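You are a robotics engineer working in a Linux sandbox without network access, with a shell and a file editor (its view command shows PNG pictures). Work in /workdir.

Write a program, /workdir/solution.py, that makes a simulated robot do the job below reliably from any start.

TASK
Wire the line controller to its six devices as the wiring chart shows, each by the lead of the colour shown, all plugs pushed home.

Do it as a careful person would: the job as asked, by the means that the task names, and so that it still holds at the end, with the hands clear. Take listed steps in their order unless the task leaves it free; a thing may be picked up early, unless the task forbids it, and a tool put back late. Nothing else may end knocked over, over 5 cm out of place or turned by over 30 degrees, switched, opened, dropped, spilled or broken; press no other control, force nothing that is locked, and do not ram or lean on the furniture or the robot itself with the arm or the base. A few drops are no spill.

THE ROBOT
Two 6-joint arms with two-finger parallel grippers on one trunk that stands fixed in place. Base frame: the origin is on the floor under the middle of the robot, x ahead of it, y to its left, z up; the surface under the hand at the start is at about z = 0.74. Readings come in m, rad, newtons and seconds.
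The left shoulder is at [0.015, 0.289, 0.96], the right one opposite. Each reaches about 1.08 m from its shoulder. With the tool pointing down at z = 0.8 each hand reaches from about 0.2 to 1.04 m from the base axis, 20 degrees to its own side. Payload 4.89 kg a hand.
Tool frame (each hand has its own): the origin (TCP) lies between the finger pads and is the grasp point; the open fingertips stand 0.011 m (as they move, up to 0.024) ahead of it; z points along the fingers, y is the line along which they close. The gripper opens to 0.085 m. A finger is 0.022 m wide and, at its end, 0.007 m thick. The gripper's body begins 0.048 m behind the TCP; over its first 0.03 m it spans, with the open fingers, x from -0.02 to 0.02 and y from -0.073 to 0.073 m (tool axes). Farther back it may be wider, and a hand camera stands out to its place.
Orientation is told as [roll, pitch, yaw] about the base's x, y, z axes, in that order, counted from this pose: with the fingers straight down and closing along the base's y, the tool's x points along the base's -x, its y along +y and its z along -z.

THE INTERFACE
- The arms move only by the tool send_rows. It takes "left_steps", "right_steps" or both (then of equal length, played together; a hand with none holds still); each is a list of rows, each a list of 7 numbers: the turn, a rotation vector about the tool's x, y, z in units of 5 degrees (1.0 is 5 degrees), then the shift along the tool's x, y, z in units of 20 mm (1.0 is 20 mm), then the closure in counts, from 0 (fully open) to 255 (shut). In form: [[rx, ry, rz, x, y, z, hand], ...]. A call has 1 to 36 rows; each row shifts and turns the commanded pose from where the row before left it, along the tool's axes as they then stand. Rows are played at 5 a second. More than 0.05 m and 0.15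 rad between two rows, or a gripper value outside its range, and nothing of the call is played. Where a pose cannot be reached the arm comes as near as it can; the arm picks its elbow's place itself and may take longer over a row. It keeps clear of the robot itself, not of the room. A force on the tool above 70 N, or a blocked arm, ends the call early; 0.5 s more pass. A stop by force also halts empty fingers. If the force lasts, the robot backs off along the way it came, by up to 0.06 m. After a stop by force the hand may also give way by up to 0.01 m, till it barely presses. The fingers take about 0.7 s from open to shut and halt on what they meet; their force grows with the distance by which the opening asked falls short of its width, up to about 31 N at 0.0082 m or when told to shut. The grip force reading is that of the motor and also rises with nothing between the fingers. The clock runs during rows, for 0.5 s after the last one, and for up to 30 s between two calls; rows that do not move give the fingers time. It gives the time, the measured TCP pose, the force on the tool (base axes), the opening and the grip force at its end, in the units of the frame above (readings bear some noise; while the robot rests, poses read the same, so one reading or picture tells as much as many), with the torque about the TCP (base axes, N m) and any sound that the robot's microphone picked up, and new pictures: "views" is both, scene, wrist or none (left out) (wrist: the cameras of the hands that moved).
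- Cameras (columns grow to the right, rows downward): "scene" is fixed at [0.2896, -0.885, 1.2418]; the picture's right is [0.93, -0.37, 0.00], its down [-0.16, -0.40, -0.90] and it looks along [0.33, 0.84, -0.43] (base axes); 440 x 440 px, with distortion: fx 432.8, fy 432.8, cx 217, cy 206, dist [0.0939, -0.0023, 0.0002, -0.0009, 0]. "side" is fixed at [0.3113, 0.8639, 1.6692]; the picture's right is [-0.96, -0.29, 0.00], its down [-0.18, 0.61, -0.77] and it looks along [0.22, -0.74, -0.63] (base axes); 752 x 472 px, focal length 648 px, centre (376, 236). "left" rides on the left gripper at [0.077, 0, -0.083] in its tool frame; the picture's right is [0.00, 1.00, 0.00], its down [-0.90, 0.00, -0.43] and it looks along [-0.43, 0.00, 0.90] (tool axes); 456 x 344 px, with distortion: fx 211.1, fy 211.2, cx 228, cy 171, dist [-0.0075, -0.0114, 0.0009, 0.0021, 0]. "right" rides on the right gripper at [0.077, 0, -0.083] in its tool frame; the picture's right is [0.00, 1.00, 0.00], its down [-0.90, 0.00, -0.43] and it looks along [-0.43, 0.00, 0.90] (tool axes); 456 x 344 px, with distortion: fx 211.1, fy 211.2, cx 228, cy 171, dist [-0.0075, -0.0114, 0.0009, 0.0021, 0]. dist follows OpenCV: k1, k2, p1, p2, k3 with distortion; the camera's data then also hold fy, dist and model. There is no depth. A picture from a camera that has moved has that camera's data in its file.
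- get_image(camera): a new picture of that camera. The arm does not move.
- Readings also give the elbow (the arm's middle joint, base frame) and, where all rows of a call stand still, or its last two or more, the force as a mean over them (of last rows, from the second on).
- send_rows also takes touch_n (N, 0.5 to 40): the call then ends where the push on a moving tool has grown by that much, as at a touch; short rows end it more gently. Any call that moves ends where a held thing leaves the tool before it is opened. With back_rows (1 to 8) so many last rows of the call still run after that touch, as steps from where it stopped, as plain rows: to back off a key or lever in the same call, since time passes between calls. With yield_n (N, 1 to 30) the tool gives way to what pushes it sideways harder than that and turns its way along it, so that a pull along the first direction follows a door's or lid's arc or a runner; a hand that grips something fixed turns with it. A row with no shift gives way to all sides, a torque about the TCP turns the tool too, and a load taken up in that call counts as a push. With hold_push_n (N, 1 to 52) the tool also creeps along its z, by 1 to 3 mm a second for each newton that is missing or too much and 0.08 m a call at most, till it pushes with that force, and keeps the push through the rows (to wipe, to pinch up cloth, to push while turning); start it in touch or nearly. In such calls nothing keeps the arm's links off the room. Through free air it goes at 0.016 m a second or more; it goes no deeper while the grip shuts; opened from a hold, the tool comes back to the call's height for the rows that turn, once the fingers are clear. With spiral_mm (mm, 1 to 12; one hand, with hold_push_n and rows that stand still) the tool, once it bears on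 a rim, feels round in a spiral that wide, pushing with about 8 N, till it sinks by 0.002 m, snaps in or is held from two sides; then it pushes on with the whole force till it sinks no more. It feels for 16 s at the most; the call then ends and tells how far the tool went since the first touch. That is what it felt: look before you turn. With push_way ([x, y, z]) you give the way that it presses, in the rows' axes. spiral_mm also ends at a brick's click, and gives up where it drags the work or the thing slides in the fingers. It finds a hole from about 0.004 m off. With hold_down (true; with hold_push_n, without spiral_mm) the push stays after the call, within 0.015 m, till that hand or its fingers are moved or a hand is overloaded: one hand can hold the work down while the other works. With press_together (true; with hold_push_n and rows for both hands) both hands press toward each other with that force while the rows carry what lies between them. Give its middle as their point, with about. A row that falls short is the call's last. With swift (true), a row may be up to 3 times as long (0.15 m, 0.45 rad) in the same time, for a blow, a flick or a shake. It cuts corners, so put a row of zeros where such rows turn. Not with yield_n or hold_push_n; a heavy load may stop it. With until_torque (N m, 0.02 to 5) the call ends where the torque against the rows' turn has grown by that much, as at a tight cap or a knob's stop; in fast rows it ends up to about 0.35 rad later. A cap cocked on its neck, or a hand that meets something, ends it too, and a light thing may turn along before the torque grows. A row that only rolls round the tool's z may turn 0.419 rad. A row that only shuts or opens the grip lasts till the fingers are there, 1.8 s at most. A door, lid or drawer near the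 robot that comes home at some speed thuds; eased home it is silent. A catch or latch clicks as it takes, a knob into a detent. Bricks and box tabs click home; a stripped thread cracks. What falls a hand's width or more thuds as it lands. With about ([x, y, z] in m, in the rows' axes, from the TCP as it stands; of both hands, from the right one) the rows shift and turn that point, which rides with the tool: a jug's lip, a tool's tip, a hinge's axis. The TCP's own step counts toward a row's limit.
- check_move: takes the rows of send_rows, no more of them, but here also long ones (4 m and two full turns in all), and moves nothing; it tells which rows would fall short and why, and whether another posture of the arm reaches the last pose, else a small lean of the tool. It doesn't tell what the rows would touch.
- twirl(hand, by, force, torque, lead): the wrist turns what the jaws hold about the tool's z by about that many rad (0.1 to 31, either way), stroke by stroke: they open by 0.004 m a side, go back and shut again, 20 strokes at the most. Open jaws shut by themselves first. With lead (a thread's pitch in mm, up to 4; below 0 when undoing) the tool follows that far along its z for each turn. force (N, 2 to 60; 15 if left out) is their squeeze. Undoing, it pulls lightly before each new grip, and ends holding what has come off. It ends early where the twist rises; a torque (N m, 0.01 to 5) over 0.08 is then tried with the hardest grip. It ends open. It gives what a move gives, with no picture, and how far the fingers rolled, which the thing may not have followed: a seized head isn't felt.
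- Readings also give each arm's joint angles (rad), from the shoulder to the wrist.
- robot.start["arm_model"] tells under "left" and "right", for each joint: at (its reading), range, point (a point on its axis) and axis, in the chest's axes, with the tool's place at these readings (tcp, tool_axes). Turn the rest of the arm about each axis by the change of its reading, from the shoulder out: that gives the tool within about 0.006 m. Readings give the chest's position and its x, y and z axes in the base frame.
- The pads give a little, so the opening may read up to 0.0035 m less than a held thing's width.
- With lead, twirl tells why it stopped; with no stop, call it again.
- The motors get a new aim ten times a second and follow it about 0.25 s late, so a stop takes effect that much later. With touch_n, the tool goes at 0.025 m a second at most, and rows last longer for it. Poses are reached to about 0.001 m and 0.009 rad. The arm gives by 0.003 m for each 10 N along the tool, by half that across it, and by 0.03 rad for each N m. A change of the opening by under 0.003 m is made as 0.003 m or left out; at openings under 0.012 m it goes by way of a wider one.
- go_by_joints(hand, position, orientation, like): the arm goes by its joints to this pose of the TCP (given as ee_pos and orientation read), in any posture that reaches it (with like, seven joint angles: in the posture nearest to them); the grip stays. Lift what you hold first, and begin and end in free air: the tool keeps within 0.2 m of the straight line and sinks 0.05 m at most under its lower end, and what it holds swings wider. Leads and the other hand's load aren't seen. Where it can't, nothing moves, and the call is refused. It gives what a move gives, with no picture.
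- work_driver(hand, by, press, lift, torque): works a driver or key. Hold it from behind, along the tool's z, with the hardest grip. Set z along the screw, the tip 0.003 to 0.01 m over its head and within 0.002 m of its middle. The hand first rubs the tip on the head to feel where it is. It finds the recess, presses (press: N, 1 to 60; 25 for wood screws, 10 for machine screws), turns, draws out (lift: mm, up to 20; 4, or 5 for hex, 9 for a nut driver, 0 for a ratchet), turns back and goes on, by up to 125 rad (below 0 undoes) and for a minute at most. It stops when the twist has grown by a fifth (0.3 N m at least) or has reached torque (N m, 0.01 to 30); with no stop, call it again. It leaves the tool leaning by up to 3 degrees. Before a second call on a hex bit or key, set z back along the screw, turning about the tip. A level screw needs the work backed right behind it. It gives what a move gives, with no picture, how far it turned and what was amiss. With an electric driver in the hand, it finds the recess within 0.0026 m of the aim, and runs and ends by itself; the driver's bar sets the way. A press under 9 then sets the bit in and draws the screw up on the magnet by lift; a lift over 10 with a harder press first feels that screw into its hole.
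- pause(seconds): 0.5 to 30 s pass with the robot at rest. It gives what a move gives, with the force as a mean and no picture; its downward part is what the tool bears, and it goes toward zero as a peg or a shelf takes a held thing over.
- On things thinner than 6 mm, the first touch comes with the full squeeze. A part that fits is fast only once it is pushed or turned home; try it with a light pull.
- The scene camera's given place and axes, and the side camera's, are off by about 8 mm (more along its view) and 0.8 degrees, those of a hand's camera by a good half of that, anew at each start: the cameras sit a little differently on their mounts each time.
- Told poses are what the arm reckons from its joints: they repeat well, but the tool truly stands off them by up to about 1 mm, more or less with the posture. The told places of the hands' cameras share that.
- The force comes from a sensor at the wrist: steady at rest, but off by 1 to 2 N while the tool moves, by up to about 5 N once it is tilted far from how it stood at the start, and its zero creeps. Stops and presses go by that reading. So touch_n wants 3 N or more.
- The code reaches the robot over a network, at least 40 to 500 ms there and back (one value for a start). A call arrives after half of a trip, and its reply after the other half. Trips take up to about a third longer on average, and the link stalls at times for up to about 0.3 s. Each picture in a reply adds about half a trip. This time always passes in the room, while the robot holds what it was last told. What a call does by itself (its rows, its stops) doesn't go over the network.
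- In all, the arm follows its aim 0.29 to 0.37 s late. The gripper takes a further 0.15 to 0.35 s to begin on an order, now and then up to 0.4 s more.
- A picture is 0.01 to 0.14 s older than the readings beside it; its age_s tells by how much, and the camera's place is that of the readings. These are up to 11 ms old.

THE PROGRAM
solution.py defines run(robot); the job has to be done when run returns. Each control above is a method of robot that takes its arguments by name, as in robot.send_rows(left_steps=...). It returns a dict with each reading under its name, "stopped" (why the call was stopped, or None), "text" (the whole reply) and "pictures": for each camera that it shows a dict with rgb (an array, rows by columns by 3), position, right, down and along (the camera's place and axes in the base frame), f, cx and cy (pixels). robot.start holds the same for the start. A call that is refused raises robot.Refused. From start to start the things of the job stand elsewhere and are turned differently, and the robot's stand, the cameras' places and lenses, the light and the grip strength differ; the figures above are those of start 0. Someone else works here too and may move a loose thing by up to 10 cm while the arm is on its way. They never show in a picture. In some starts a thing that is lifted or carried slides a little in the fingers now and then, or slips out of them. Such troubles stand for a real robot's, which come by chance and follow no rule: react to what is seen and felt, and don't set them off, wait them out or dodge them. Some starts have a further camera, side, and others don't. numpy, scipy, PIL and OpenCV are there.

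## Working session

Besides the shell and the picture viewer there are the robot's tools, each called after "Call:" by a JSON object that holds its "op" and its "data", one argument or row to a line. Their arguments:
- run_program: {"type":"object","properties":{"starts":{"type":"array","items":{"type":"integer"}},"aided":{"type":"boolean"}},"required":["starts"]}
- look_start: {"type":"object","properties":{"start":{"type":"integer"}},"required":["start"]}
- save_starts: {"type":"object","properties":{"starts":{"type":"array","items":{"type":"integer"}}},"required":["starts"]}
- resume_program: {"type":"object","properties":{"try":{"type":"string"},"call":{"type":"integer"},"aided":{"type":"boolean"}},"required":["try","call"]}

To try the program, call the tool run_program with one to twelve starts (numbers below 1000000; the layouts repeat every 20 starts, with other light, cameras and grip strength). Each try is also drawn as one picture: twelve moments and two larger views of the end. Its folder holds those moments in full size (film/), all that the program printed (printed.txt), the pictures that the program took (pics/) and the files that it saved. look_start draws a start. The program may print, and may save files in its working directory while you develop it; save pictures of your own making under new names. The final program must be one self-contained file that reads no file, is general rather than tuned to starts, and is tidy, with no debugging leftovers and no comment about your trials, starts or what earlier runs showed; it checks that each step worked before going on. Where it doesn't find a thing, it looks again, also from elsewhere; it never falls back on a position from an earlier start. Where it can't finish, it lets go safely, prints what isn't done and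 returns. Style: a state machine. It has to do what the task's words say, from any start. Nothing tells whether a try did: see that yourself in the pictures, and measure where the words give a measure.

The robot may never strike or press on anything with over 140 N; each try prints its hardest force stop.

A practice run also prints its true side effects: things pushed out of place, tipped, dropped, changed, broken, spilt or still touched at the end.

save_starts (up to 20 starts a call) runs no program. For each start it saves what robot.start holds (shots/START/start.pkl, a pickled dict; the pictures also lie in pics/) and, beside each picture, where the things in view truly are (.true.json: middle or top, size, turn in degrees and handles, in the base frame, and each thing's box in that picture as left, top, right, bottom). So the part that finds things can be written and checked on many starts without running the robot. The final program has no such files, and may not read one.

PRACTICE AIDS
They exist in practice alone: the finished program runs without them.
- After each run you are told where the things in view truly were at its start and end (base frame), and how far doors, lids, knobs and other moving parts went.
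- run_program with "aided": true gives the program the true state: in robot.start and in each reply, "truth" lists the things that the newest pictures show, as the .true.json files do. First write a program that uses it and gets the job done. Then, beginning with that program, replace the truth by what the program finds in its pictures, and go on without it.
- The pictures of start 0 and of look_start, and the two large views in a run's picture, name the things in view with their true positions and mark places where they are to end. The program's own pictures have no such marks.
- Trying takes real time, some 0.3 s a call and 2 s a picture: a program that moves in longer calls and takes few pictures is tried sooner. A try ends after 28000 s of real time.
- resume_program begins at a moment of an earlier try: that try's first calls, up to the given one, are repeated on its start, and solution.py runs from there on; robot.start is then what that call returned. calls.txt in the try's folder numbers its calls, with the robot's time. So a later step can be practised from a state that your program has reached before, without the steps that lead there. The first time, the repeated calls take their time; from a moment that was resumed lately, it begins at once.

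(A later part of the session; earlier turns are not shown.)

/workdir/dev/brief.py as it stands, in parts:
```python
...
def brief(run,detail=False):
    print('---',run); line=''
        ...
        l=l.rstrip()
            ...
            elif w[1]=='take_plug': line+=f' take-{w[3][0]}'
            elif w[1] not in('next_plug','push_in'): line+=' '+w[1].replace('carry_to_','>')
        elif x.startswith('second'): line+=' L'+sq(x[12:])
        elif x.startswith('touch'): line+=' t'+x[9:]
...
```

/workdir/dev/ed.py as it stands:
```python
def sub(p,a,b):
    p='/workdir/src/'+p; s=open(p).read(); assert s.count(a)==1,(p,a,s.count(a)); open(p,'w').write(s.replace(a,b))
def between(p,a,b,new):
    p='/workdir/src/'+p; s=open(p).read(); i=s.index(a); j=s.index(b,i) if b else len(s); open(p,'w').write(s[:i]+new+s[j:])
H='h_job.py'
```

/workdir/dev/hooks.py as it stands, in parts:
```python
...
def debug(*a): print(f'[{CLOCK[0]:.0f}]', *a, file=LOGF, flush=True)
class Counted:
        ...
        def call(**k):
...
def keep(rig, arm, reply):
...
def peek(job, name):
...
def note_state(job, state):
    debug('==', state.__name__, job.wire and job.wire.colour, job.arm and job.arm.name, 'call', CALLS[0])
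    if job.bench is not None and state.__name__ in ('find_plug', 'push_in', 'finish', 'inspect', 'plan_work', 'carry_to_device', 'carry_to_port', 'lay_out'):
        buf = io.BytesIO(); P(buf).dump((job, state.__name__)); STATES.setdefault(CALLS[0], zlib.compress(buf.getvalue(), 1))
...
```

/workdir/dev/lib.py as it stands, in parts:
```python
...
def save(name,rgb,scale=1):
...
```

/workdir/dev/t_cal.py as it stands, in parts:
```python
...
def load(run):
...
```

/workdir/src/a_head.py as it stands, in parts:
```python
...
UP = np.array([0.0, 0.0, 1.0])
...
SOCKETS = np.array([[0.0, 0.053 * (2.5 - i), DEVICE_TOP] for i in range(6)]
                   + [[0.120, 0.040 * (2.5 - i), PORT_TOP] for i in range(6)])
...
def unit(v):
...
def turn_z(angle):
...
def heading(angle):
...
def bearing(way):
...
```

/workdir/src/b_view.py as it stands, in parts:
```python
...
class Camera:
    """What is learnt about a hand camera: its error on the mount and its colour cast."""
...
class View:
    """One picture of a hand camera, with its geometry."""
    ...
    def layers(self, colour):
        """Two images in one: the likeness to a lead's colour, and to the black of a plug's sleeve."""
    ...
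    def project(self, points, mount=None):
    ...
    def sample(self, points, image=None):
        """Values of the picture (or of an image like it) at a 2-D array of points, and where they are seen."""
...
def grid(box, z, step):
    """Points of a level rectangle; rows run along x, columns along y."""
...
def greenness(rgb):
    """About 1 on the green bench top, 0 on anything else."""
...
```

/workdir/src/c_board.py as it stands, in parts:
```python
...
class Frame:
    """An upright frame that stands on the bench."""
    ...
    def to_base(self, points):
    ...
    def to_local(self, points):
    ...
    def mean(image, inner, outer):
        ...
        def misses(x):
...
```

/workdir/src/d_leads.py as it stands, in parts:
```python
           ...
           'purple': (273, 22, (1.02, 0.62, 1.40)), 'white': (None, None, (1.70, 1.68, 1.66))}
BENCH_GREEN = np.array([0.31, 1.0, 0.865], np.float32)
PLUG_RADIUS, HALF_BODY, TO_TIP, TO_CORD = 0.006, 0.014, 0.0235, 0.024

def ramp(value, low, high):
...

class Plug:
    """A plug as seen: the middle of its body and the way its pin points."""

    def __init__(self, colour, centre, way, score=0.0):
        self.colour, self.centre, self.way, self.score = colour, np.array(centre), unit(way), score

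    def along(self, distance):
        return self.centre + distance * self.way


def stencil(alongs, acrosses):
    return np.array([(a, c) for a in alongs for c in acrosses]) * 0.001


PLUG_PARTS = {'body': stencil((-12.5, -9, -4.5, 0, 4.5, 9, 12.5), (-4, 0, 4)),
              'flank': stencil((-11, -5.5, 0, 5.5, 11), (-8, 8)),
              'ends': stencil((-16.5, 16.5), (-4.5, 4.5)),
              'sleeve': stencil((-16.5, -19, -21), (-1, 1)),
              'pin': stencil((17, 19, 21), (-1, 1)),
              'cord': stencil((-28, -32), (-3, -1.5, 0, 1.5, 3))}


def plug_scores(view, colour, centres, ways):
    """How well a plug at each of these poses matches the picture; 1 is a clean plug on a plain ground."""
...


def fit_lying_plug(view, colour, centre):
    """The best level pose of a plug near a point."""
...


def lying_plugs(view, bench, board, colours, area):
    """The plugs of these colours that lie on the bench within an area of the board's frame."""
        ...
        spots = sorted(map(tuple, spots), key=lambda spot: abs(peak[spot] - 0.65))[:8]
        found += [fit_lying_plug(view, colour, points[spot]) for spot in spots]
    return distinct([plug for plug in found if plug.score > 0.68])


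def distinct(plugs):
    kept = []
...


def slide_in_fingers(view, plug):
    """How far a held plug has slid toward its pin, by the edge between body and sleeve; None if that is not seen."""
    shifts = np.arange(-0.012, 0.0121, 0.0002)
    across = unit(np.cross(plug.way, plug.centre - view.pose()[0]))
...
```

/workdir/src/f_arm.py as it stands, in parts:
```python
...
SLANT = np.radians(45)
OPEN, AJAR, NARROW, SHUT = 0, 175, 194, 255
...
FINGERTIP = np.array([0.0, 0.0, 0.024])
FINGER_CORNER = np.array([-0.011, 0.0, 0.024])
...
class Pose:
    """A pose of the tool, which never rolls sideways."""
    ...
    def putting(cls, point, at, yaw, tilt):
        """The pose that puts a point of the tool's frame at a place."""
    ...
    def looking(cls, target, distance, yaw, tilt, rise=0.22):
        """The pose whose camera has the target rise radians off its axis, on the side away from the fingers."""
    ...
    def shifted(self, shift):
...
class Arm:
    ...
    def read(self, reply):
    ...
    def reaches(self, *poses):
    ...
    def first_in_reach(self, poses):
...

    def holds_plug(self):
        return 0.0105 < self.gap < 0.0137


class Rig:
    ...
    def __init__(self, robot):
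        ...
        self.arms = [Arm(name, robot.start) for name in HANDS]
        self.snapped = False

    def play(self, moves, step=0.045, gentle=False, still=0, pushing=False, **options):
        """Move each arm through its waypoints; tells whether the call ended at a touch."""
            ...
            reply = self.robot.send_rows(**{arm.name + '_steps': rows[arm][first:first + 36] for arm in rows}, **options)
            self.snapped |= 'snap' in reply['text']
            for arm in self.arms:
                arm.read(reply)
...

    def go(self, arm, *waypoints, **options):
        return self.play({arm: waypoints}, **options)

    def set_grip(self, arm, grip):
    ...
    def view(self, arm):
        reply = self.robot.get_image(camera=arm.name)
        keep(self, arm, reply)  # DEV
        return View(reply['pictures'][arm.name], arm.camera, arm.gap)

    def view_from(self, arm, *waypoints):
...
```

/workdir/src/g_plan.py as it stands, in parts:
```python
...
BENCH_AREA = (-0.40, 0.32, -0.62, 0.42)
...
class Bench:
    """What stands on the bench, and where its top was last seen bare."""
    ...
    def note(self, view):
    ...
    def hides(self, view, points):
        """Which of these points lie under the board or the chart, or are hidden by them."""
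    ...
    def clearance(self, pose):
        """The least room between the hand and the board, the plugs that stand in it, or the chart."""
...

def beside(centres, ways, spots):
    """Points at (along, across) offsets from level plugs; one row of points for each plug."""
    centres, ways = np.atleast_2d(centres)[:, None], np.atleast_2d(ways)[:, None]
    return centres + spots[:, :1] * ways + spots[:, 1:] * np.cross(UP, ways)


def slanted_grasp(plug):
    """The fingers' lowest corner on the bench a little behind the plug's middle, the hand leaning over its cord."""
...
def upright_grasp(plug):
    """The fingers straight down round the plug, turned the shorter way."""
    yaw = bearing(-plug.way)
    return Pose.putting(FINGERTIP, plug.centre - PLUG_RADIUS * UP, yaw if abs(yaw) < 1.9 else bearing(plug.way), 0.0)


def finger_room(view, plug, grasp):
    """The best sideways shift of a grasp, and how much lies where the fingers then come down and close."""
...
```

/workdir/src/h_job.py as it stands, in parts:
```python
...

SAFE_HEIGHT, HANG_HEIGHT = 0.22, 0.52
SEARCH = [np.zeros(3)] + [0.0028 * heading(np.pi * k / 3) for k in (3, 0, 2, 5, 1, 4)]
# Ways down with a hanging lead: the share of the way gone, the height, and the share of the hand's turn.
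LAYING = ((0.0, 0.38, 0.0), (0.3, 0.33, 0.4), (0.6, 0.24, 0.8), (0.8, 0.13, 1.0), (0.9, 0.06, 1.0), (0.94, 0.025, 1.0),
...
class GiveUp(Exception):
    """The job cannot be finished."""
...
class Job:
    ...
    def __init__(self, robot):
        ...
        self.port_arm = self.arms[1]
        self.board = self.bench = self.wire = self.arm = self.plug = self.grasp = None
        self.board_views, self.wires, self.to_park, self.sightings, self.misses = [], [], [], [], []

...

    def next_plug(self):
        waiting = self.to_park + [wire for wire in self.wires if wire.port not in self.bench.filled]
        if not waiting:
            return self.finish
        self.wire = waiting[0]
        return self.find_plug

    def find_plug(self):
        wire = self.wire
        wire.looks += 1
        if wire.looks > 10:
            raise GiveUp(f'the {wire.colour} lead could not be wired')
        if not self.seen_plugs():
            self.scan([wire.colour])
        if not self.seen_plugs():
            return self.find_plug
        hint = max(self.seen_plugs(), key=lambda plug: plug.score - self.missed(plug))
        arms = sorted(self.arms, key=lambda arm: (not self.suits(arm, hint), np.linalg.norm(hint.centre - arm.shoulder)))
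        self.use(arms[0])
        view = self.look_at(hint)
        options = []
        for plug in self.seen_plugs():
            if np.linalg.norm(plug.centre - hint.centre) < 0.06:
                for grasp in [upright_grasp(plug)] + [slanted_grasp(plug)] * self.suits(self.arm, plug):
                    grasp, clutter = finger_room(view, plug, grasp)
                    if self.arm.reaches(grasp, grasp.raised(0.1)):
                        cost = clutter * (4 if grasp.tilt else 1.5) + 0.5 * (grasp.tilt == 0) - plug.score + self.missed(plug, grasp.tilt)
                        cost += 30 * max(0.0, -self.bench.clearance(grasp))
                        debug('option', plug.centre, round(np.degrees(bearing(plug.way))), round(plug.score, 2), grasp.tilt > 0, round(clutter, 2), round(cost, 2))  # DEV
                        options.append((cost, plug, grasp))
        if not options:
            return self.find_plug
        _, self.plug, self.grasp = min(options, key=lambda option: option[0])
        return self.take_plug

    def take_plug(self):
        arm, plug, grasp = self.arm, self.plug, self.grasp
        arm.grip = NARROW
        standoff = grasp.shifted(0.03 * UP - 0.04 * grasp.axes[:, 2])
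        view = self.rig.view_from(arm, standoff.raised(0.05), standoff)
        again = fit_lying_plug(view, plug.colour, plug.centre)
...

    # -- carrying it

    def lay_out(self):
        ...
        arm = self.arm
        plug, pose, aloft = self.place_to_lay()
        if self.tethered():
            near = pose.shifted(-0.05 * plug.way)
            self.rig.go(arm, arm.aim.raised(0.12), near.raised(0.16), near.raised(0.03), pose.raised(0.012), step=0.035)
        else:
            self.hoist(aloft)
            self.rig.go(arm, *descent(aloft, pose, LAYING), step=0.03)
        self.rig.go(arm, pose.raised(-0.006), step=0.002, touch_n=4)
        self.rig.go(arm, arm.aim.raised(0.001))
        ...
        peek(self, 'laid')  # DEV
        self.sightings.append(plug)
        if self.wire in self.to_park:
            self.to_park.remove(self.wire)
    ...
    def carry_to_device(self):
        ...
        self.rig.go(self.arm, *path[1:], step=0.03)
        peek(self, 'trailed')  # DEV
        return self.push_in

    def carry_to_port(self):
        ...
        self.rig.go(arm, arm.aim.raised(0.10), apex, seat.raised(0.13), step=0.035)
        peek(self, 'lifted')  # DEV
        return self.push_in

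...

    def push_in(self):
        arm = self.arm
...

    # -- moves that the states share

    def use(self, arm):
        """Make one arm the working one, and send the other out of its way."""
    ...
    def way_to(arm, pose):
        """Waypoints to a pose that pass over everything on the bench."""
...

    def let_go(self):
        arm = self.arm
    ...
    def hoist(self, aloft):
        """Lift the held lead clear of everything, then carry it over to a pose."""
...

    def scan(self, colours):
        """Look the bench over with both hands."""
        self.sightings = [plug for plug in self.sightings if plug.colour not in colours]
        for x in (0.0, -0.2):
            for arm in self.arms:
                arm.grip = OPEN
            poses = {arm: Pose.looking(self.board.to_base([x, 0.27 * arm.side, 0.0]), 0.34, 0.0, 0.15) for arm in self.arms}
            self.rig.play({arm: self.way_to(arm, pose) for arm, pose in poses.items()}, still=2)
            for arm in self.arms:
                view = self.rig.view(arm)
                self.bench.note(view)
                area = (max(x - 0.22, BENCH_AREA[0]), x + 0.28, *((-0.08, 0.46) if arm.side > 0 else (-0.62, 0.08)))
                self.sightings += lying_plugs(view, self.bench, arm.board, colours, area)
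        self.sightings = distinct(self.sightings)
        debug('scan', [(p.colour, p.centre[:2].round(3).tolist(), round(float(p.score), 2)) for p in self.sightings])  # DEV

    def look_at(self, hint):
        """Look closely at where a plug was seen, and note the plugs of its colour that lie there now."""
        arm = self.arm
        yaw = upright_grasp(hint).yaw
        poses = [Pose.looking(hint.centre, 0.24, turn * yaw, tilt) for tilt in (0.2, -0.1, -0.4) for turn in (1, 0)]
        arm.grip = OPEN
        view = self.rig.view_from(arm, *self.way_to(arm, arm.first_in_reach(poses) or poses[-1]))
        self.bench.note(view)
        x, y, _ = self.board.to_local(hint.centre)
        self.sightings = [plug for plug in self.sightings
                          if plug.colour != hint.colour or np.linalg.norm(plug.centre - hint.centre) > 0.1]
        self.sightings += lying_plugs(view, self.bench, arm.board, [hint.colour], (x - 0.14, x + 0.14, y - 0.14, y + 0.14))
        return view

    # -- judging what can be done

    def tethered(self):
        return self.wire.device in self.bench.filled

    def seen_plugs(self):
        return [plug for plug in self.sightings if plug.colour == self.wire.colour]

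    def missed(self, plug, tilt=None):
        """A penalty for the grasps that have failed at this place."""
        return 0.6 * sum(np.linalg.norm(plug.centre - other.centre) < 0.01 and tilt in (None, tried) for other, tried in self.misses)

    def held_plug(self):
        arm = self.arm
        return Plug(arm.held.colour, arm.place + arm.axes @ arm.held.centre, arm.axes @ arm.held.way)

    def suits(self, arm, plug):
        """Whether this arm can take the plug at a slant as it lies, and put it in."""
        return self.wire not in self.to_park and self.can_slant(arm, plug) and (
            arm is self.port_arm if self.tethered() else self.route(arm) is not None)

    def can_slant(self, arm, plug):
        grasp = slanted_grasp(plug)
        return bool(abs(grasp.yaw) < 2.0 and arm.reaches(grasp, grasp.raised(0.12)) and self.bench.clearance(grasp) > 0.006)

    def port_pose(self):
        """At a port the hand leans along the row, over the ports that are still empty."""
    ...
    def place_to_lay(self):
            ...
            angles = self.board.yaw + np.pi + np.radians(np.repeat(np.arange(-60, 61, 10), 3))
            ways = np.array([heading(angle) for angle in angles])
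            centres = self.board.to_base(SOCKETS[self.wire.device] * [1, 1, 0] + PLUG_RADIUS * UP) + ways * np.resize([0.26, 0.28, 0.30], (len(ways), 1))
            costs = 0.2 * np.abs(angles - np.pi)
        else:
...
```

View /workdir/tmp/m.png

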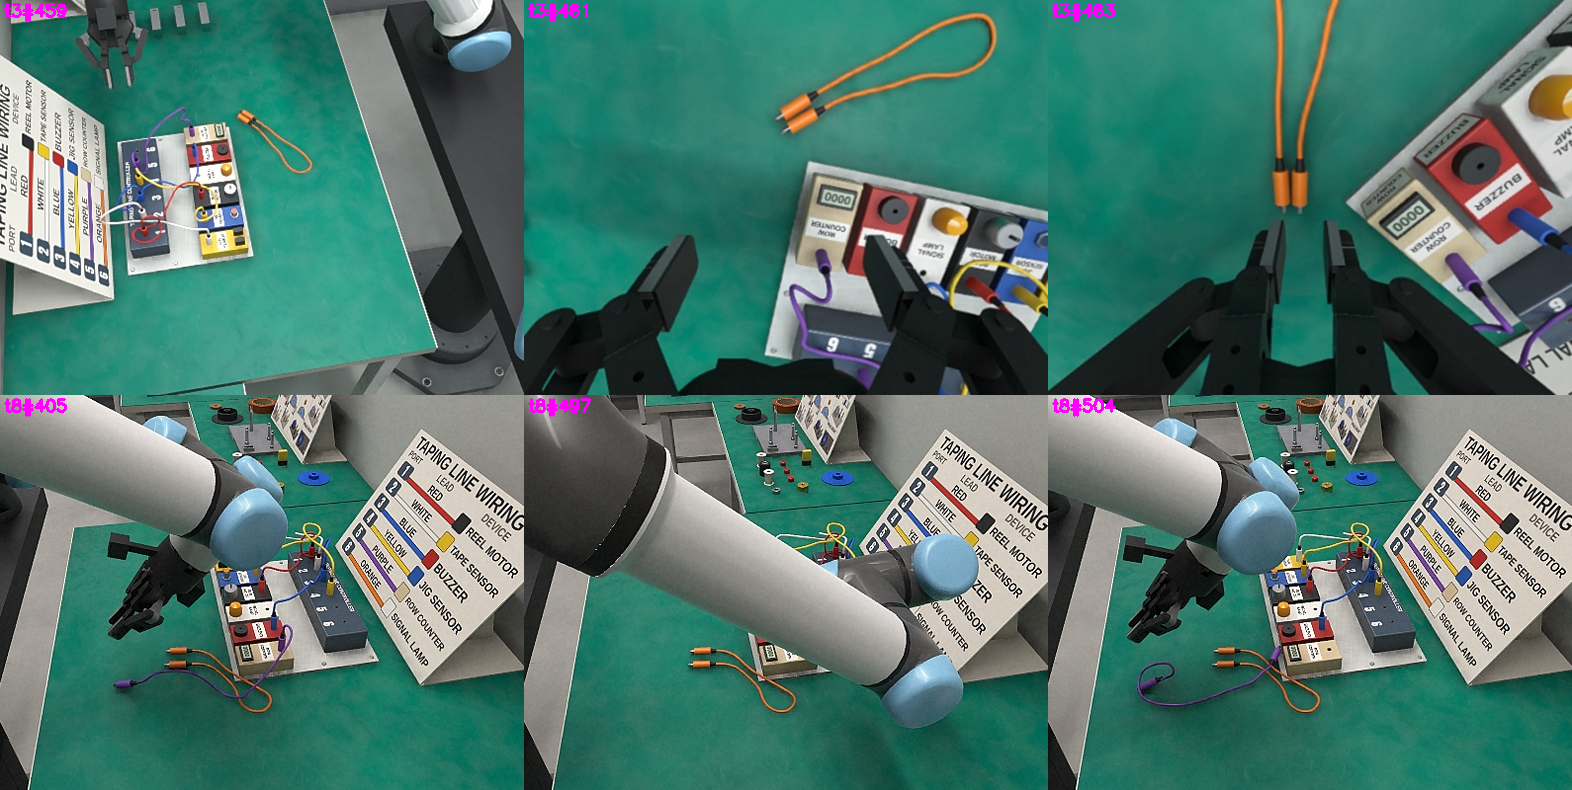

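```bash
cd /workdir
cp -r src src_013 && python - <<'E'
exec(open('/workdir/dev/ed.py').read())
D='d_leads.py'
between(D,'class Plug:','def stencil(','''class Plug:
    """A plug as seen: the middle of its body and the way its pin points."""

    def __init__(self, colour, centre, way, score=0.0):
        self.colour, self.centre, self.way, self.score = colour, np.array(centre), unit(way), score

    def along(self, distance):
        return self.centre + distance * self.way

    def seen_from(self, pose):
        """The same plug in the frame of a tool that has closed on it."""
        centred = np.array([1, 0, 1])
        return type(self)(self.colour, centred * ((self.centre - pose.place) @ pose.axes), centred * (self.way @ pose.axes))


class Cord(Plug):
    """A straight stretch of a cord, which points to its nearer plug."""


''')
sub(D,'''PLUG_PARTS = {''','''def beside(centres, ways, spots):
    """Points at (along, across) offsets from level plugs; one row of points for each plug."""
    centres, ways = np.atleast_2d(centres)[:, None], np.atleast_2d(ways)[:, None]
    return centres + spots[:, :1] * ways + spots[:, 1:] * np.cross(UP, ways)


PLUG_PARTS = {''')
between('g_plan.py','def beside(','def slanted_grasp','')
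between(D,'def fit_lying_plug(','def lying_plugs(','''def fit_lying_plug(views, colour, centre, stages, angle=0.0):
    """The best pose of a plug near a point, as it lies when pressed flat, and how far its cord's curl tips it pin down."""
    pose = np.array([centre[0], centre[1], angle, 0.0])
    for step, turns, pitches in stages:
        shifts = step * np.arange(-3, 4)
        trials = pose + np.stack(np.meshgrid(shifts, shifts, np.radians(turns), np.radians(pitches)), -1).reshape(-1, 4)
        x, y, angle, pitch = trials.T
        centres = np.c_[x, y, centre[2] + PLUG_RADIUS * (np.cos(pitch) - 1) + HALF_BODY * np.abs(np.sin(pitch))]
        ways = np.c_[np.cos(angle) * np.cos(pitch), np.sin(angle) * np.cos(pitch), -np.sin(pitch)]
        each = np.array([plug_scores(view, colour, centres, ways) for view in views])
        scores = each.mean(axis=0)
        best = scores.argmax()
        pose = trials[(scores >= scores[best] - 0.004) & (np.abs(angle - angle[best]) < 0.2)].mean(axis=0)
    return Plug(colour, [*pose[:2], centre[2]], heading(pose[2]), min(scores[best], each[-1, best])), pose[3]


''')
sub(D,'''def plug_scores(''','''# Stages of a search for a plug's pose: the step in place, the turns and the pitches to try.
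FROM_ABOVE = ((0.0025, np.arange(-180, 180, 10), 0), (0.001, np.arange(-9, 10, 3), 0), (0.0003, np.arange(-3, 4), 0))
FROM_TWO_SIDES = ((0.001, np.arange(-9, 10, 3), np.arange(-12, 25, 4)), (0.0004, np.arange(-3, 4), np.arange(-4, 5)))


def plug_scores(''')
sub(D,"found += [fit_lying_plug(view, colour, points[spot]) for spot in spots]","found += [fit_lying_plug([view], colour, points[spot], FROM_ABOVE)[0] for spot in spots]")
sub(D,'''def distinct(plugs):''','''def lying_cords(view, bench, board, colour, area):
    """Stretches of a cord within an area of the board's frame, scored by the bare bench on both sides."""
    points = board.to_base(grid(area, CORD_RADIUS, 0.003))
    values, seen = view.sample(points, view.layers(colour))
    spots = points[(values[..., 0] > 0.5) & seen & ~bench.hides(view, points)][:2000]
    if len(spots) == 0:
        return []
    ways = np.repeat([heading(angle) for angle in np.radians(np.arange(0, 180, 12))], len(spots), axis=0)
    centres = np.resize(spots, ways.shape)
    own = view.sample(beside(centres, ways, stencil(range(-15, 16, 5), (0,))), view.layers(colour))[0][..., 0]
    rgb, seen = view.sample(beside(centres, ways, stencil(range(-14, 15, 4), (-16, -13, -10, -7, 7, 10, 13, 16))))
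    scores = own.mean(axis=1) * (ramp(greenness(rgb), 0.2, 0.7) * seen).mean(axis=1) ** 3
    return distinct([Cord(colour, centres[k], ways[k], scores[k]) for k in np.flatnonzero(scores > 0.6)])


def distinct(plugs):''')
sub(D,"PLUG_RADIUS, HALF_BODY, TO_TIP, TO_CORD = 0.006, 0.014, 0.0235, 0.024","PLUG_RADIUS, CORD_RADIUS, HALF_BODY, TO_TIP = 0.006, 0.002, 0.014, 0.0235")
sub(D,"BENCH_GREEN = np.array([0.31, 1.0, 0.865], np.float32)\n","")
sub(D,"shifts = np.arange(-0.012, 0.0121, 0.0002)","shifts = np.arange(-0.010, 0.0061, 0.0002)")
E
grep -n "BENCH_GREEN\|TO_CORD\|LEAD_LENGTH\|NARROW_GAP" src/*.py
```

```text
src/f_arm.py:5:NARROW_GAP = 0.020
src/g_plan.py:5:LEAD_LENGTH = 0.418
```

```bash
cd /workdir && grep -ho "heard[^']*" runs/*/log.txt | sort | uniq -c; python - <<'E'
exec(open('/workdir/dev/ed.py').read())
F='f_arm.py'
sub(F,"NARROW_GAP = 0.020\n","")
sub('g_plan.py',"LEAD_LENGTH = 0.418\n","")
sub(F,'''    def holds_plug(self):
        return 0.0105 < self.gap < 0.0137
''','''    def grips(self, thing):
        return 0.001 < self.gap < 0.0095 if isinstance(thing, Cord) else 0.0105 < self.gap < 0.0137
''')
sub(F,"        self.snapped = False\n","        self.sounds = ''\n")
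sub(F,'''            self.snapped |= 'snap' in reply['text']
''','''            self.listen(reply)
''')
sub(F,'''    def go(self, arm, *waypoints, **options):''','''    def listen(self, reply):
        self.sounds += ' '.join(line for line in reply['text'].splitlines() if 'heard' in line)

    def heard(self, sound):
        """Whether this sound came since it was last asked for."""
        came, self.sounds = sound in self.sounds, self.sounds.replace(sound, '')
        return came

    def go(self, arm, *waypoints, **options):''')
sub(F,'''        keep(self, arm, reply)  # DEV
''','''        self.listen(reply)
        keep(self, arm, reply)  # DEV
''')
G='g_plan.py'
sub(G,'''    yaw = bearing(-plug.way)
    return Pose.putting(FINGERTIP, plug.centre - PLUG_RADIUS * UP, yaw if abs(yaw) < 1.9 else bearing(plug.way), 0.0)
''','''    yaw, radius = bearing(-plug.way), CORD_RADIUS if isinstance(plug, Cord) else PLUG_RADIUS
    return Pose.putting(FINGERTIP, plug.centre - radius * UP, yaw if abs(yaw) < 1.9 else bearing(plug.way), 0.0)
''')
sub(G,'round the plug, turned','round a plug or a cord, turned')
sub(H,"SEARCH = [np","SWEEPS = (0.013, -0.019, 0.016, -0.013)\nSEARCH = [np")
sub(H,"        self.board = self.bench = self.wire = self.arm = self.plug = self.grasp = None\n",
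"        self.board = self.bench = self.wire = self.arm = self.plug = self.grasp = self.seat = self.tail = None\n        self.fruitless = self.pushes = self.mishaps = 0\n        self.seats = {}\n")
between(H,"    def next_plug(self):","    # -- carrying it",'''    def next_plug(self):
        waiting = [wire for wire in self.to_park + self.wires if wire.looks < MOST_LOOKS and wire.port not in self.bench.filled]
        if not waiting:
            return self.finish
        self.wire = waiting[0]
        return self.unplug if self.tethered() and self.fruitless > 3 else self.find_plug

    def find_plug(self):
        """Look closely at the likeliest place of the lead, and choose the best grasp there."""
        self.wire.looks += 1
        self.fruitless += 1
        if not self.seen_plugs():
            self.scan([self.wire.colour])
        if not self.seen_plugs():
            return self.next_plug
        hint = max(self.seen_plugs(), key=lambda plug: plug.score - self.missed(plug))
        self.use(min(self.arms, key=lambda arm: (not self.suits(arm, hint), np.linalg.norm(hint.centre - arm.shoulder))))
        view = self.look_at(hint)
        options = [(cost + self.missed(thing, grasp.tilt) + 30 * max(0.0, -self.bench.clearance(grasp)), thing, grasp)
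                   for cost, thing, grasp in self.grasps(view, hint) if self.arm.reaches(grasp, grasp.raised(0.1))]
        debug('option', [(type(p).__name__, round(g.tilt, 1), round(float(c), 2)) for c, p, g in sorted(options, key=lambda o: o[0])[:4]])  # DEV
        if not options:
            self.misses.append((hint, 0.0))
            return self.next_plug
        _, self.plug, self.grasp = min(options, key=lambda option: option[0])
        return self.take_cord if isinstance(self.plug, Cord) else self.take_plug

    def take_plug(self):
        """Measure the plug from aside and once more from just above, then close on it."""
        arm, first, grasp = self.arm, self.plug, self.grasp
        arm.grip = NARROW
        standoff = grasp.shifted(0.03 * UP - 0.04 * grasp.axes[:, 2])
        asides = [standoff.shifted(0.05 * UP + across * grasp.axes[:, 1]) for across in (0.15, -0.15)]
        asides.sort(key=lambda pose: -np.linalg.norm(pose.place - self.board.to_base([0.15, 0.0, 0.0])))
        asides = [pose for pose in asides if arm.reaches(pose) and self.bench.clearance(pose) > 0.02]
        views = [self.rig.view_from(arm, pose) for pose in asides[:1]] + [self.rig.view_from(arm, standoff.raised(0.04), standoff)]
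        plug, pitch = fit_lying_plug(views, first.colour, first.centre, FROM_TWO_SIDES if asides else FROM_ABOVE[1:], bearing(first.way))
        debug('second look', ((plug.centre - first.centre)[:2] * 1000).round(1), round(np.degrees(np.cross(first.way, plug.way)[2]), 1), round(plug.score, 2), 'p', round(np.degrees(pitch)), len(views))  # DEV
        if plug.score < 0.6:
            return self.give_way
        self.plug = plug
        self.grasp = Pose.putting((first.centre - grasp.place) @ grasp.axes, plug.centre,
                                  grasp.yaw + np.cross(first.way, plug.way)[2], grasp.tilt)
        raised = max(1.5 * np.sin(pitch), -0.5 * np.sin(pitch)) * HALF_BODY if grasp.tilt else 0.0
        if not self.close_on(0.0025 if grasp.tilt else 0.0055, raised + 0.001 if raised > 0.001 else 0.0):
            return self.give_way
        if grasp.tilt == 0:
            return self.lay_out
        return self.carry_to_port if self.tethered() else self.carry_to_device

    def take_cord(self):
        self.arm.grip = NARROW
        self.rig.go(self.arm, self.grasp.raised(0.1))
        return self.lay_out if self.close_on(0.002) else self.give_way

    def give_way(self):
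        """Note a grasp that did not work, and rise from it."""
        self.misses.append((self.plug, self.grasp.tilt))
        self.let_go()
        return self.next_plug

    def unplug(self):
        """The free plug cannot be had where it lies: draw its twin out of the device again, to trail the lead anew."""
        arm, seat, plug = self.seats[self.wire.device]
        self.use(arm)
        self.wire.looks += 1
        arm.grip = AJAR
        back = seat.shifted(-0.07 * seat.axes[:, 2])
        self.rig.go(arm, *self.way_to(arm, back.raised(0.13)), back)
        self.rig.go(arm, seat, step=0.008)
        self.rig.set_grip(arm, SHUT)
        if arm.gap < 0.0137:
            self.bench.filled.remove(self.wire.device)
        if not arm.grips(plug):
            self.withdraw()
            return self.find_plug
        self.take_up(plug)
        self.rig.go(arm, seat.raised(0.03), step=0.004, still=2)
        self.rig.heard('pop')
        return self.carry_to_device

''')
between(H,"        if self.tethered():\n            near = pose","        else:\n            self.hoist(aloft)",'''        if self.tethered():
            near = pose.shifted(-0.08 * plug.way)
            self.rig.go(arm, arm.aim.raised(0.12), near.raised(0.16), near.raised(0.07), step=0.035, still=2)
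            if self.rig.go(arm, pose.raised(0.018), step=0.005, touch_n=4):
                pose = pose.shifted((arm.place - pose.place) * [1, 1, 0] - 0.015 * plug.way)
                self.rig.go(arm, pose.raised(0.018))
''')
sub(H,"        self.sightings.append(plug)\n        if self.wire in","        if whole:\n            self.sightings.append(plug)\n        if self.wire in")
sub(H,"        plug, pose, aloft = self.place_to_lay()\n","        plug, pose, aloft = self.place_to_lay()\n        whole = not isinstance(arm.held, Cord)\n")
sub(H,"        peek(self, 'trailed')  # DEV\n        return self.push_in","        peek(self, 'trailed')  # DEV\n        return self.line_up")
sub(H,"        peek(self, 'lifted')  # DEV\n        return self.push_in","        peek(self, 'lifted')  # DEV\n        return self.line_up")
between(H,"    def push_in(self):","    # -- moves that the states share",'''    def line_up(self):
        """See how the plug sits in the fingers, and sweep cords away from the socket with its pin."""
        arm, radius = self.arm, SWEEPS[self.pushes]
        if self.rig.heard('pop'):
            self.bench.filled.discard(self.wire.device)
            return self.lay_out
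        mouth, yaw = arm.board.to_base(SOCKETS[self.socket()]), arm.aim.yaw
        ring = [-abs(radius) * heading(yaw + np.sign(radius) * turn) + 0.0016 * UP for turn in np.linspace(0, 2 * np.pi, 9)]
        view = self.rig.view_from(arm, Pose.putting(arm.held.along(TO_TIP), mouth + ring[0] + 0.04 * UP, yaw, -SLANT))
        arm.held.centre = arm.held.along(slide_in_fingers(view, self.held_plug()) or 0.0)
        tip = arm.held.along(TO_TIP)
        debug('protrusion', round((tip - FINGER_CORNER * [-1, 1, 1]) @ arm.held.way * 1000, 1))  # DEV
        if (tip - FINGER_CORNER * [-1, 1, 1]) @ arm.held.way < 0.0105:
            return self.lay_out
        self.seat = Pose.putting(tip, mouth, yaw, -SLANT)
        self.rig.go(arm, self.seat.shifted(ring[0] + 0.012 * UP), step=0.015)
        if self.rig.go(arm, self.seat.shifted(ring[0]), step=0.003, touch_n=4):
            debug('note landed', round((arm.place - self.seat.place)[2] * 1000, 1))  # DEV
            return self.back_off
        self.rig.go(arm, *(self.seat.shifted(shift) for shift in ring), self.seat.raised(0.002), step=0.006, still=3)
        debug('hover error', ((arm.place + arm.axes @ tip - mouth - 0.002 * UP) @ turn_z(yaw) * 1000).round(1))  # DEV
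        self.rig.view(arm)  # DEV
        self.seat = self.seat.shifted((self.seat.axes - arm.axes) @ tip)
        return self.push_in

    def push_in(self):
        """Feel for the hole, and push until the plug snaps home."""
        arm, rest = self.arm, self.arm.force
        self.rig.heard('snap')
        for shift in SEARCH:
            aim = self.seat.shifted(turn_z(self.seat.yaw) @ shift)
            debug('try', shift * 1000)  # DEV
            self.rig.go(arm, aim.raised(0.002), aim.raised(-0.0055), step=0.002, still=3, pushing=True)
            note_press(self, 0.0055, rest)  # DEV
            if aim.place[2] - arm.place[2] > 0.0015:
                for depth in (0.0165, 0.0185):
                    self.rig.go(arm, aim.raised(-depth), step=0.003, still=3, pushing=True)
                    note_press(self, depth, rest)  # DEV
                    if self.rig.heard('snap'):
                        return self.leave_plug
                break
            self.rig.go(arm, aim.raised(0.002), step=0.004)
        return self.back_off

    def back_off(self):
        """After a push that failed: lift the plug, so that the slack falls anew; in the end, take it anew."""
        self.pushes += 1
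        self.rig.go(self.arm, self.arm.aim.shifted((self.seat.place[2] + 0.008 - self.arm.aim.place[2]) * UP), step=0.004)
        self.rig.view(self.arm)  # DEV
        peek(self, 'failed')  # DEV
        if self.pushes > 1:
            self.rig.go(self.arm, self.seat.raised(0.13))
        return self.line_up if self.pushes < len(SWEEPS) else self.lay_out

    def leave_plug(self):
        arm, index = self.arm, self.socket()
        self.rig.go(arm, arm.aim.shifted(arm.place - arm.aim.place))
        self.bench.filled.add(index)
        self.seats[index] = (arm, arm.aim, arm.held)
        self.withdraw()
        peek(self, 'left')  # DEV
        if index == self.wire.device:
            self.sightings.append(self.tail)
        return self.next_plug

    def recover(self):
        """After a mishap: lay down what is still in the hand, or rise and look again."""
        self.mishaps += 1
        if self.bench is None or self.mishaps > MOST_MISHAPS:
            raise GiveUp('the hands could not move freely')
        self.rig.go(self.arm, self.arm.aim.raised(0.03), step=0.01, still=3)
        if self.arm.held and self.arm.grips(self.arm.held):
            return self.lay_out
        self.let_go()
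        self.sightings = [plug for plug in self.sightings if plug.colour != self.wire.colour]
        return self.next_plug

    def finish(self):
        self.use(self.arms[1])  # DEV
        for y, yaw in ((-0.1, 0.5), (0.0, 0.0), (0.1, -0.5)):  # DEV
            for tilt in (-0.3, -0.6):  # DEV
                pose = Pose.looking(self.board.to_base([0.06, y * 0.3, 0.07]), 0.25, self.board.yaw + yaw, tilt)  # DEV
                if self.arm.reaches(pose): self.arm.grip = OPEN; self.rig.view_from(self.arm, *self.way_to(self.arm, pose))  # DEV
        self.use(None)
        return None

''')
sub(H,'''    def let_go(self):''','''    def close_on(self, slack, raised=0.0):
        """Come down to the bench round the chosen plug or cord and close on it; tells whether it is held.

        A plug whose cord holds its rear up is taken that much higher and then pressed flat.
        """
        arm, grasp = self.arm, self.grasp
        self.rig.go(arm, grasp.raised(0.018))
        self.rig.go(arm, grasp.raised(-0.006), step=0.002, touch_n=4)
        landed = arm.aim
        height = landed.place[2] - grasp.place[2]
        debug('touch at', round(height * 1000, 1))  # DEV
        if height > slack:
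            return False
        self.rig.go(arm, landed.raised(0.0005 + raised), step=0.004)
        self.rig.set_grip(arm, SHUT)
        if raised and arm.grips(self.plug):
            self.rig.go(arm, landed.raised(-0.011), step=0.003, still=2, pushing=True)
            debug('note flat', round((arm.place - landed.place)[2] * 1000, 1), arm.force)  # DEV
            self.rig.go(arm, landed.raised(max(0.0, arm.place[2] - landed.place[2]) + 0.0005), step=0.004)
        if not arm.grips(self.plug):
            debug('note gap', arm.gap)  # DEV
            return False
        self.plug.centre[2] += height
        self.take_up(self.plug.seen_from(Pose(arm.place, landed.yaw, landed.tilt)))
        debug('held', arm.held.centre, arm.held.way, arm.gap)  # DEV
        self.rig.view_from(arm, arm.aim.raised(0.03))  # DEV
        return True

    def take_up(self, held):
        self.arm.held, self.fruitless, self.pushes = held, 0, 0
        self.sightings = [plug for plug in self.sightings if plug.colour != held.colour]

    def withdraw(self):
        """Open the fingers and leave a socket."""
        arm = self.arm
        self.rig.set_grip(arm, AJAR)
        arm.held = None
        back = arm.aim.shifted(-0.07 * arm.aim.axes[:, 2])
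        self.rig.go(arm, back, back.raised(0.13), step=0.03)

    def let_go(self):''')
between(H,"    def scan(self, colours):","    # -- judging",'''    def scan(self, colours):
        """Look the bench over with both hands, from other places each time; failing its plugs, note a loose lead's cord."""
        self.sightings = [plug for plug in self.sightings if plug.colour not in colours]
        aside, looks = 0.07 * heading(2.4 * self.fruitless) * (self.fruitless > 1), []
        for x in (0.0, -0.2):
            for arm in self.arms:
                arm.grip = OPEN
            poses = {arm: Pose.looking(self.board.to_base(aside + [x, 0.27 * arm.side, 0.0]), 0.34, 0.0, 0.15) for arm in self.arms}
            self.rig.play({arm: self.way_to(arm, pose) for arm, pose in poses.items()}, still=2)
            for arm in self.arms:
                view = self.rig.view(arm)
                self.bench.note(view)
                area = (max(x - 0.22, BENCH_AREA[0]), x + 0.28, *((-0.08, 0.46) if arm.side > 0 else (-0.62, 0.08)))
                self.sightings += lying_plugs(view, self.bench, arm.board, colours, area)
                looks.append((view, self.bench, arm.board, colours[0], area))
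        self.sightings = distinct(self.sightings)
        if self.wire and not self.seen_plugs() and not self.tethered():
            self.sightings += [cord for look in looks for cord in lying_cords(*look)]
        debug('scan', [(p.colour, p.centre[:2].round(3).tolist(), round(float(p.score), 2)) for p in self.sightings[:14]])  # DEV

    def look_at(self, hint):
        """Look closely at where a plug was seen, and note the plugs of its colour that lie there now."""
        arm = self.arm
        yaw = upright_grasp(hint).yaw
        poses = [Pose.looking(hint.centre, 0.24, turn * yaw, tilt) for tilt in (0.2, -0.1, -0.4) for turn in (1, 0)]
        arm.grip = OPEN
        view = self.rig.view_from(arm, *self.way_to(arm, arm.first_in_reach(poses) or poses[-1]))
        self.bench.note(view)
        self.sightings = [plug for plug in self.sightings
                          if plug.colour != hint.colour or np.linalg.norm(plug.centre - hint.centre) > 0.1]
        self.sightings += lying_plugs(view, self.bench, arm.board, [hint.colour], self.round_about(hint))
        return view

''')
sub(H,'''    def tethered(self):
        return self.wire.device in self.bench.filled
''','''    def tethered(self):
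        return self.wire.device in self.bench.filled

    def socket(self):
        return self.wire.port if self.tethered() else self.wire.device

    def round_about(self, hint):
        x, y, _ = self.board.to_local(hint.centre)
        return x - 0.14, x + 0.14, y - 0.14, y + 0.14

    def grasps(self, view, hint):
        """The ways to take the lead near a hint, with their costs: a plug at a slant, a plug from above, or its cord."""
        near = [plug for plug in self.seen_plugs() if np.linalg.norm(plug.centre - hint.centre) < 0.06]
        for plug in near:
            for grasp in [upright_grasp(plug)] + [slanted_grasp(plug)] * self.suits(self.arm, plug):
                grasp, clutter = finger_room(view, plug, grasp)
                yield (4 * clutter if grasp.tilt else 0.5 + 1.5 * clutter) - plug.score, plug, grasp
        if not self.tethered() and (near or isinstance(hint, Cord)):
            for cord in lying_cords(view, self.bench, self.arm.board, hint.colour, self.round_about(hint)):
                offset = hint.centre - cord.centre
                cord.way *= np.copysign(1, offset @ cord.way)
                if all(np.linalg.norm(cord.centre - plug.centre) > 0.04 for plug in self.seen_plugs()):
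                    yield 0.75 - cord.score + 3 * np.linalg.norm(offset), cord, upright_grasp(cord)
''')
sub(H,"SAFE_HEIGHT, HANG_HEIGHT = 0.22, 0.52\n","SAFE_HEIGHT, HANG_HEIGHT = 0.22, 0.52\nMOST_LOOKS, MOST_MISHAPS = 24, 40\n")
sub(H,"np.resize([0.26, 0.28, 0.30], (len(ways), 1))\n            costs = 0.2 * np.abs(angles - np.pi)","radii[:, None]\n            costs = 0.2 * np.abs(angles - np.pi) + 2 * radii")
sub(H,"            ways = np.array([heading(angle) for angle in angles])\n","            ways, radii = np.array([heading(angle) for angle in angles]), np.resize([0.24, 0.26, 0.28], len(angles))\n")
E
cat >> dev/hooks.py <<'E'
def note_press(job, depth, rest):
    arm, seat = job.arm, job.seat
    debug('press', job.socket(), depth, 'tip', ((arm.place - seat.place) @ turn_z(seat.yaw) * 1000).round(1), 'F', ((arm.force - rest) @ turn_z(seat.yaw)).round(1), 'snap' in job.rig.sounds)
E
sed -i "s/('find_plug', 'push_in', 'finish'/('find_plug', 'line_up', 'unplug', 'finish'/" dev/hooks.py
python - <<'E'
s=open('/workdir/dev/brief.py').read()
s=s.replace("elif w[1] not in('next_plug','push_in')","elif w[1] not in('next_plug','push_in','line_up','leave_plug')")
s=s.replace("line+=' S' if abs(float(re.findall(r'-?\\d+\\.?\\d*',x)[-1]))>.5","line+=' S' if abs(float(re.findall(r'-?\\d+\\.?\\d*',x)[-2]))>.5")
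s=s.replace("line+=' L'+sq(x[12:])","line+=' '+' '.join(x.split()[-4:-1]).replace('p ','p')")
open('/workdir/dev/brief.py','w').write(s)
E
python dev/build.py peek
```

```text
     41 heard: pop
     78 heard: snap
1373 lines
```

```bash
cd /workdir && python - <<'E'
exec(open('/workdir/dev/ed.py').read())
sub(H,"        self.sightings = [plug for plug in self.sightings if plug.colour != self.wire.colour]\n        return self.next_plug","        self.sightings = []\n        return self.next_plug")
E
python dev/build.py peek && python - <<'E'
exec(open('/workdir/dev/lib.py').read())
# offline check of the cord finder and the two-view fit
log=pickle.load(open('/workdir/runs/013_start3/log.pkl','rb'))
def view(e):
    c=Camera(); c.mount,c.balance,c.level=e['mount'],e['balance'],e['level']; return View(e['picture'],c,e['gap'])
e={x['call']:x for x in log}
b=Frame(*e[461]['board']); bench=Bench(b,Frame(*b.to_base([.22,0,0]),b.yaw)); v=view(e[461]); x,y,_=b.to_local([.559,-.3096,.74])
t=time.time(); cs=lying_cords(v,bench,b,'orange',(x-.14,x+.14,y-.14,y+.14)); print(time.time()-t,len(cs))
t=time.time(); ps=lying_plugs(v,bench,b,['orange'],(x-.14,x+.14,y-.14,y+.14)); print(time.time()-t,[(p.centre,p.score) for p in ps])
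im=v.rgb.copy()
for c in cs:
    p,q=v.project(np.array([c.along(-.01),c.along(.01)])).astype(int); cv2.line(im,tuple(p),tuple(q),(255*(c.score>.9),0,255),1)
print(sorted((round(np.linalg.norm(c.centre-ps[0].centre),3),round(float(c.score),2)) for c in cs)[:8])
save('m',im,2)
t=time.time(); p,pitch=fit_lying_plug([v,view(e[463])],'orange',ps[0].centre,FROM_TWO_SIDES,bearing(ps[0].way)); print(time.time()-t,p.centre,p.score,np.degrees(pitch))
E
```

```text
1373 lines
0.06372761726379395 18
0.016204357147216797 [(array([ 0.5592, -0.3096,  0.7467]), np.float32(0.9651755))]Traceback (most recent call last):
  File "<stdin>", line 12, in <module>
cv2.error: OpenCV(4.12.0) :-1: error: (-5:Bad argument) in function 'line'
> Overload resolution failed:
>  - Scalar value for argument 'color' is not numeric
>  - Scalar value for argument 'color' is not numeric
```

View /workdir/tmp/m.png

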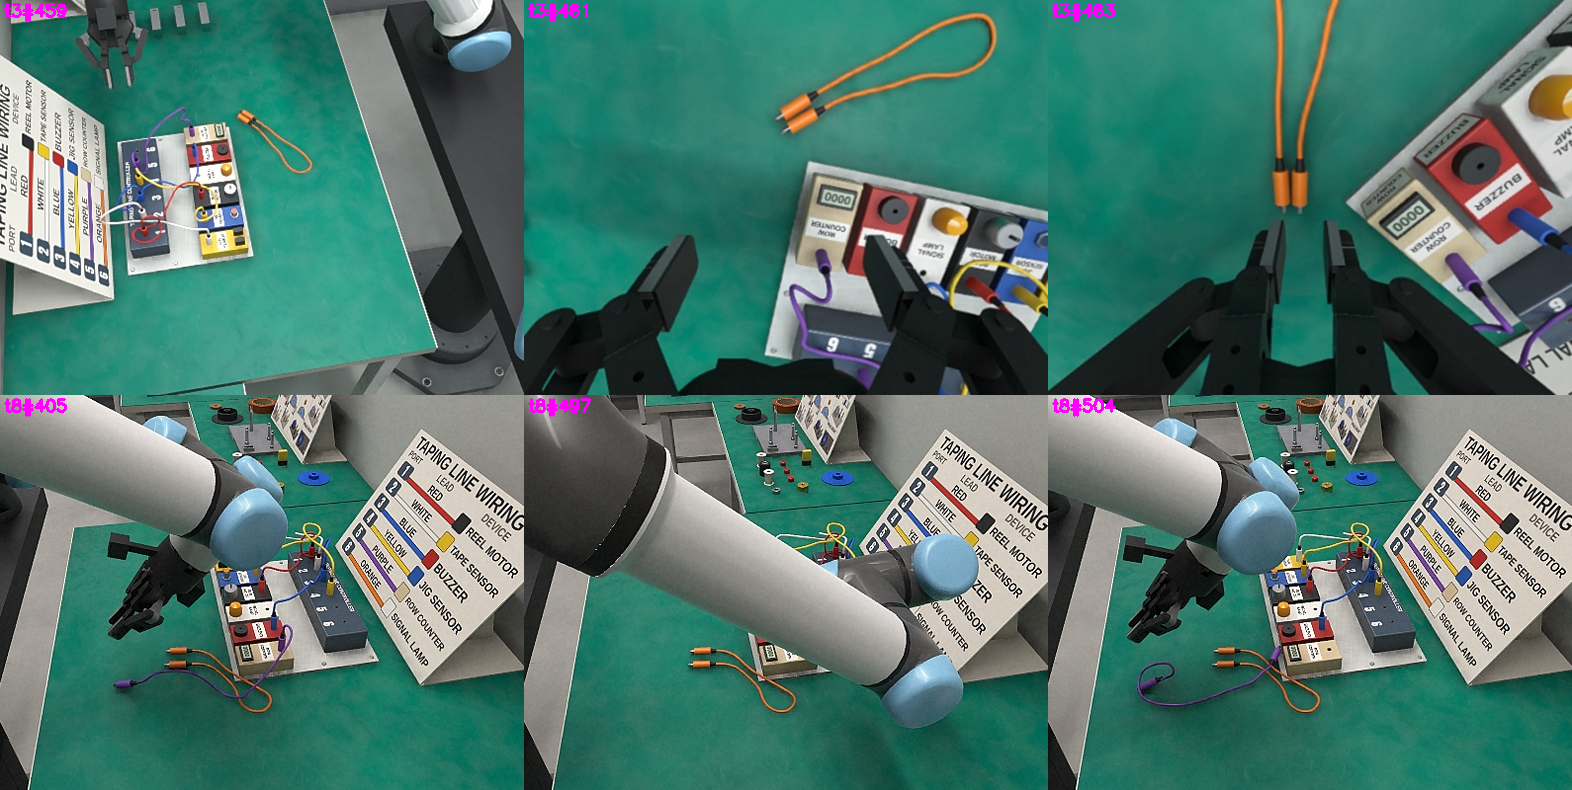

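```bash
cd /workdir && cat >> dev/lib.py <<'E'
def logged(run):
    return {x['call']:x for x in pickle.load(open(f'/workdir/runs/{run}/log.pkl','rb'))}
def view_of(e):
    c=Camera(); c.mount,c.balance,c.level=e['mount'],e['balance'],e['level']; return View(e['picture'],c,e['gap'])
E
python - <<'E'
exec(open('/workdir/dev/lib.py').read())
e=logged('013_start3')
b=Frame(*e[461]['board']); bench=Bench(b,Frame(*b.to_base([.22,0,0]),b.yaw)); v=view_of(e[461]); x,y,_=b.to_local([.559,-.3096,.74])
cs=lying_cords(v,bench,b,'orange',(x-.14,x+.14,y-.14,y+.14)); ps=lying_plugs(v,bench,b,['orange'],(x-.14,x+.14,y-.14,y+.14))
print(sorted((round(float(np.linalg.norm(c.centre-ps[0].centre)),3),round(float(c.score),2)) for c in cs)[:8])
t=time.time(); p,pitch=fit_lying_plug([v,view_of(e[463])],'orange',ps[0].centre,FROM_TWO_SIDES,bearing(ps[0].way)); print(time.time()-t,p.centre,p.score,np.degrees(pitch))
E
```

```text
[(0.047, 0.72), (0.055, 0.78), (0.06, 0.85), (0.069, 0.85), (0.071, 0.94), (0.079, 0.96), (0.091, 1.0), (0.098, 1.0)]
0.11133909225463867 [ 0.5599 -0.3105  0.7467] 0.96244293 6.23529411764706
```

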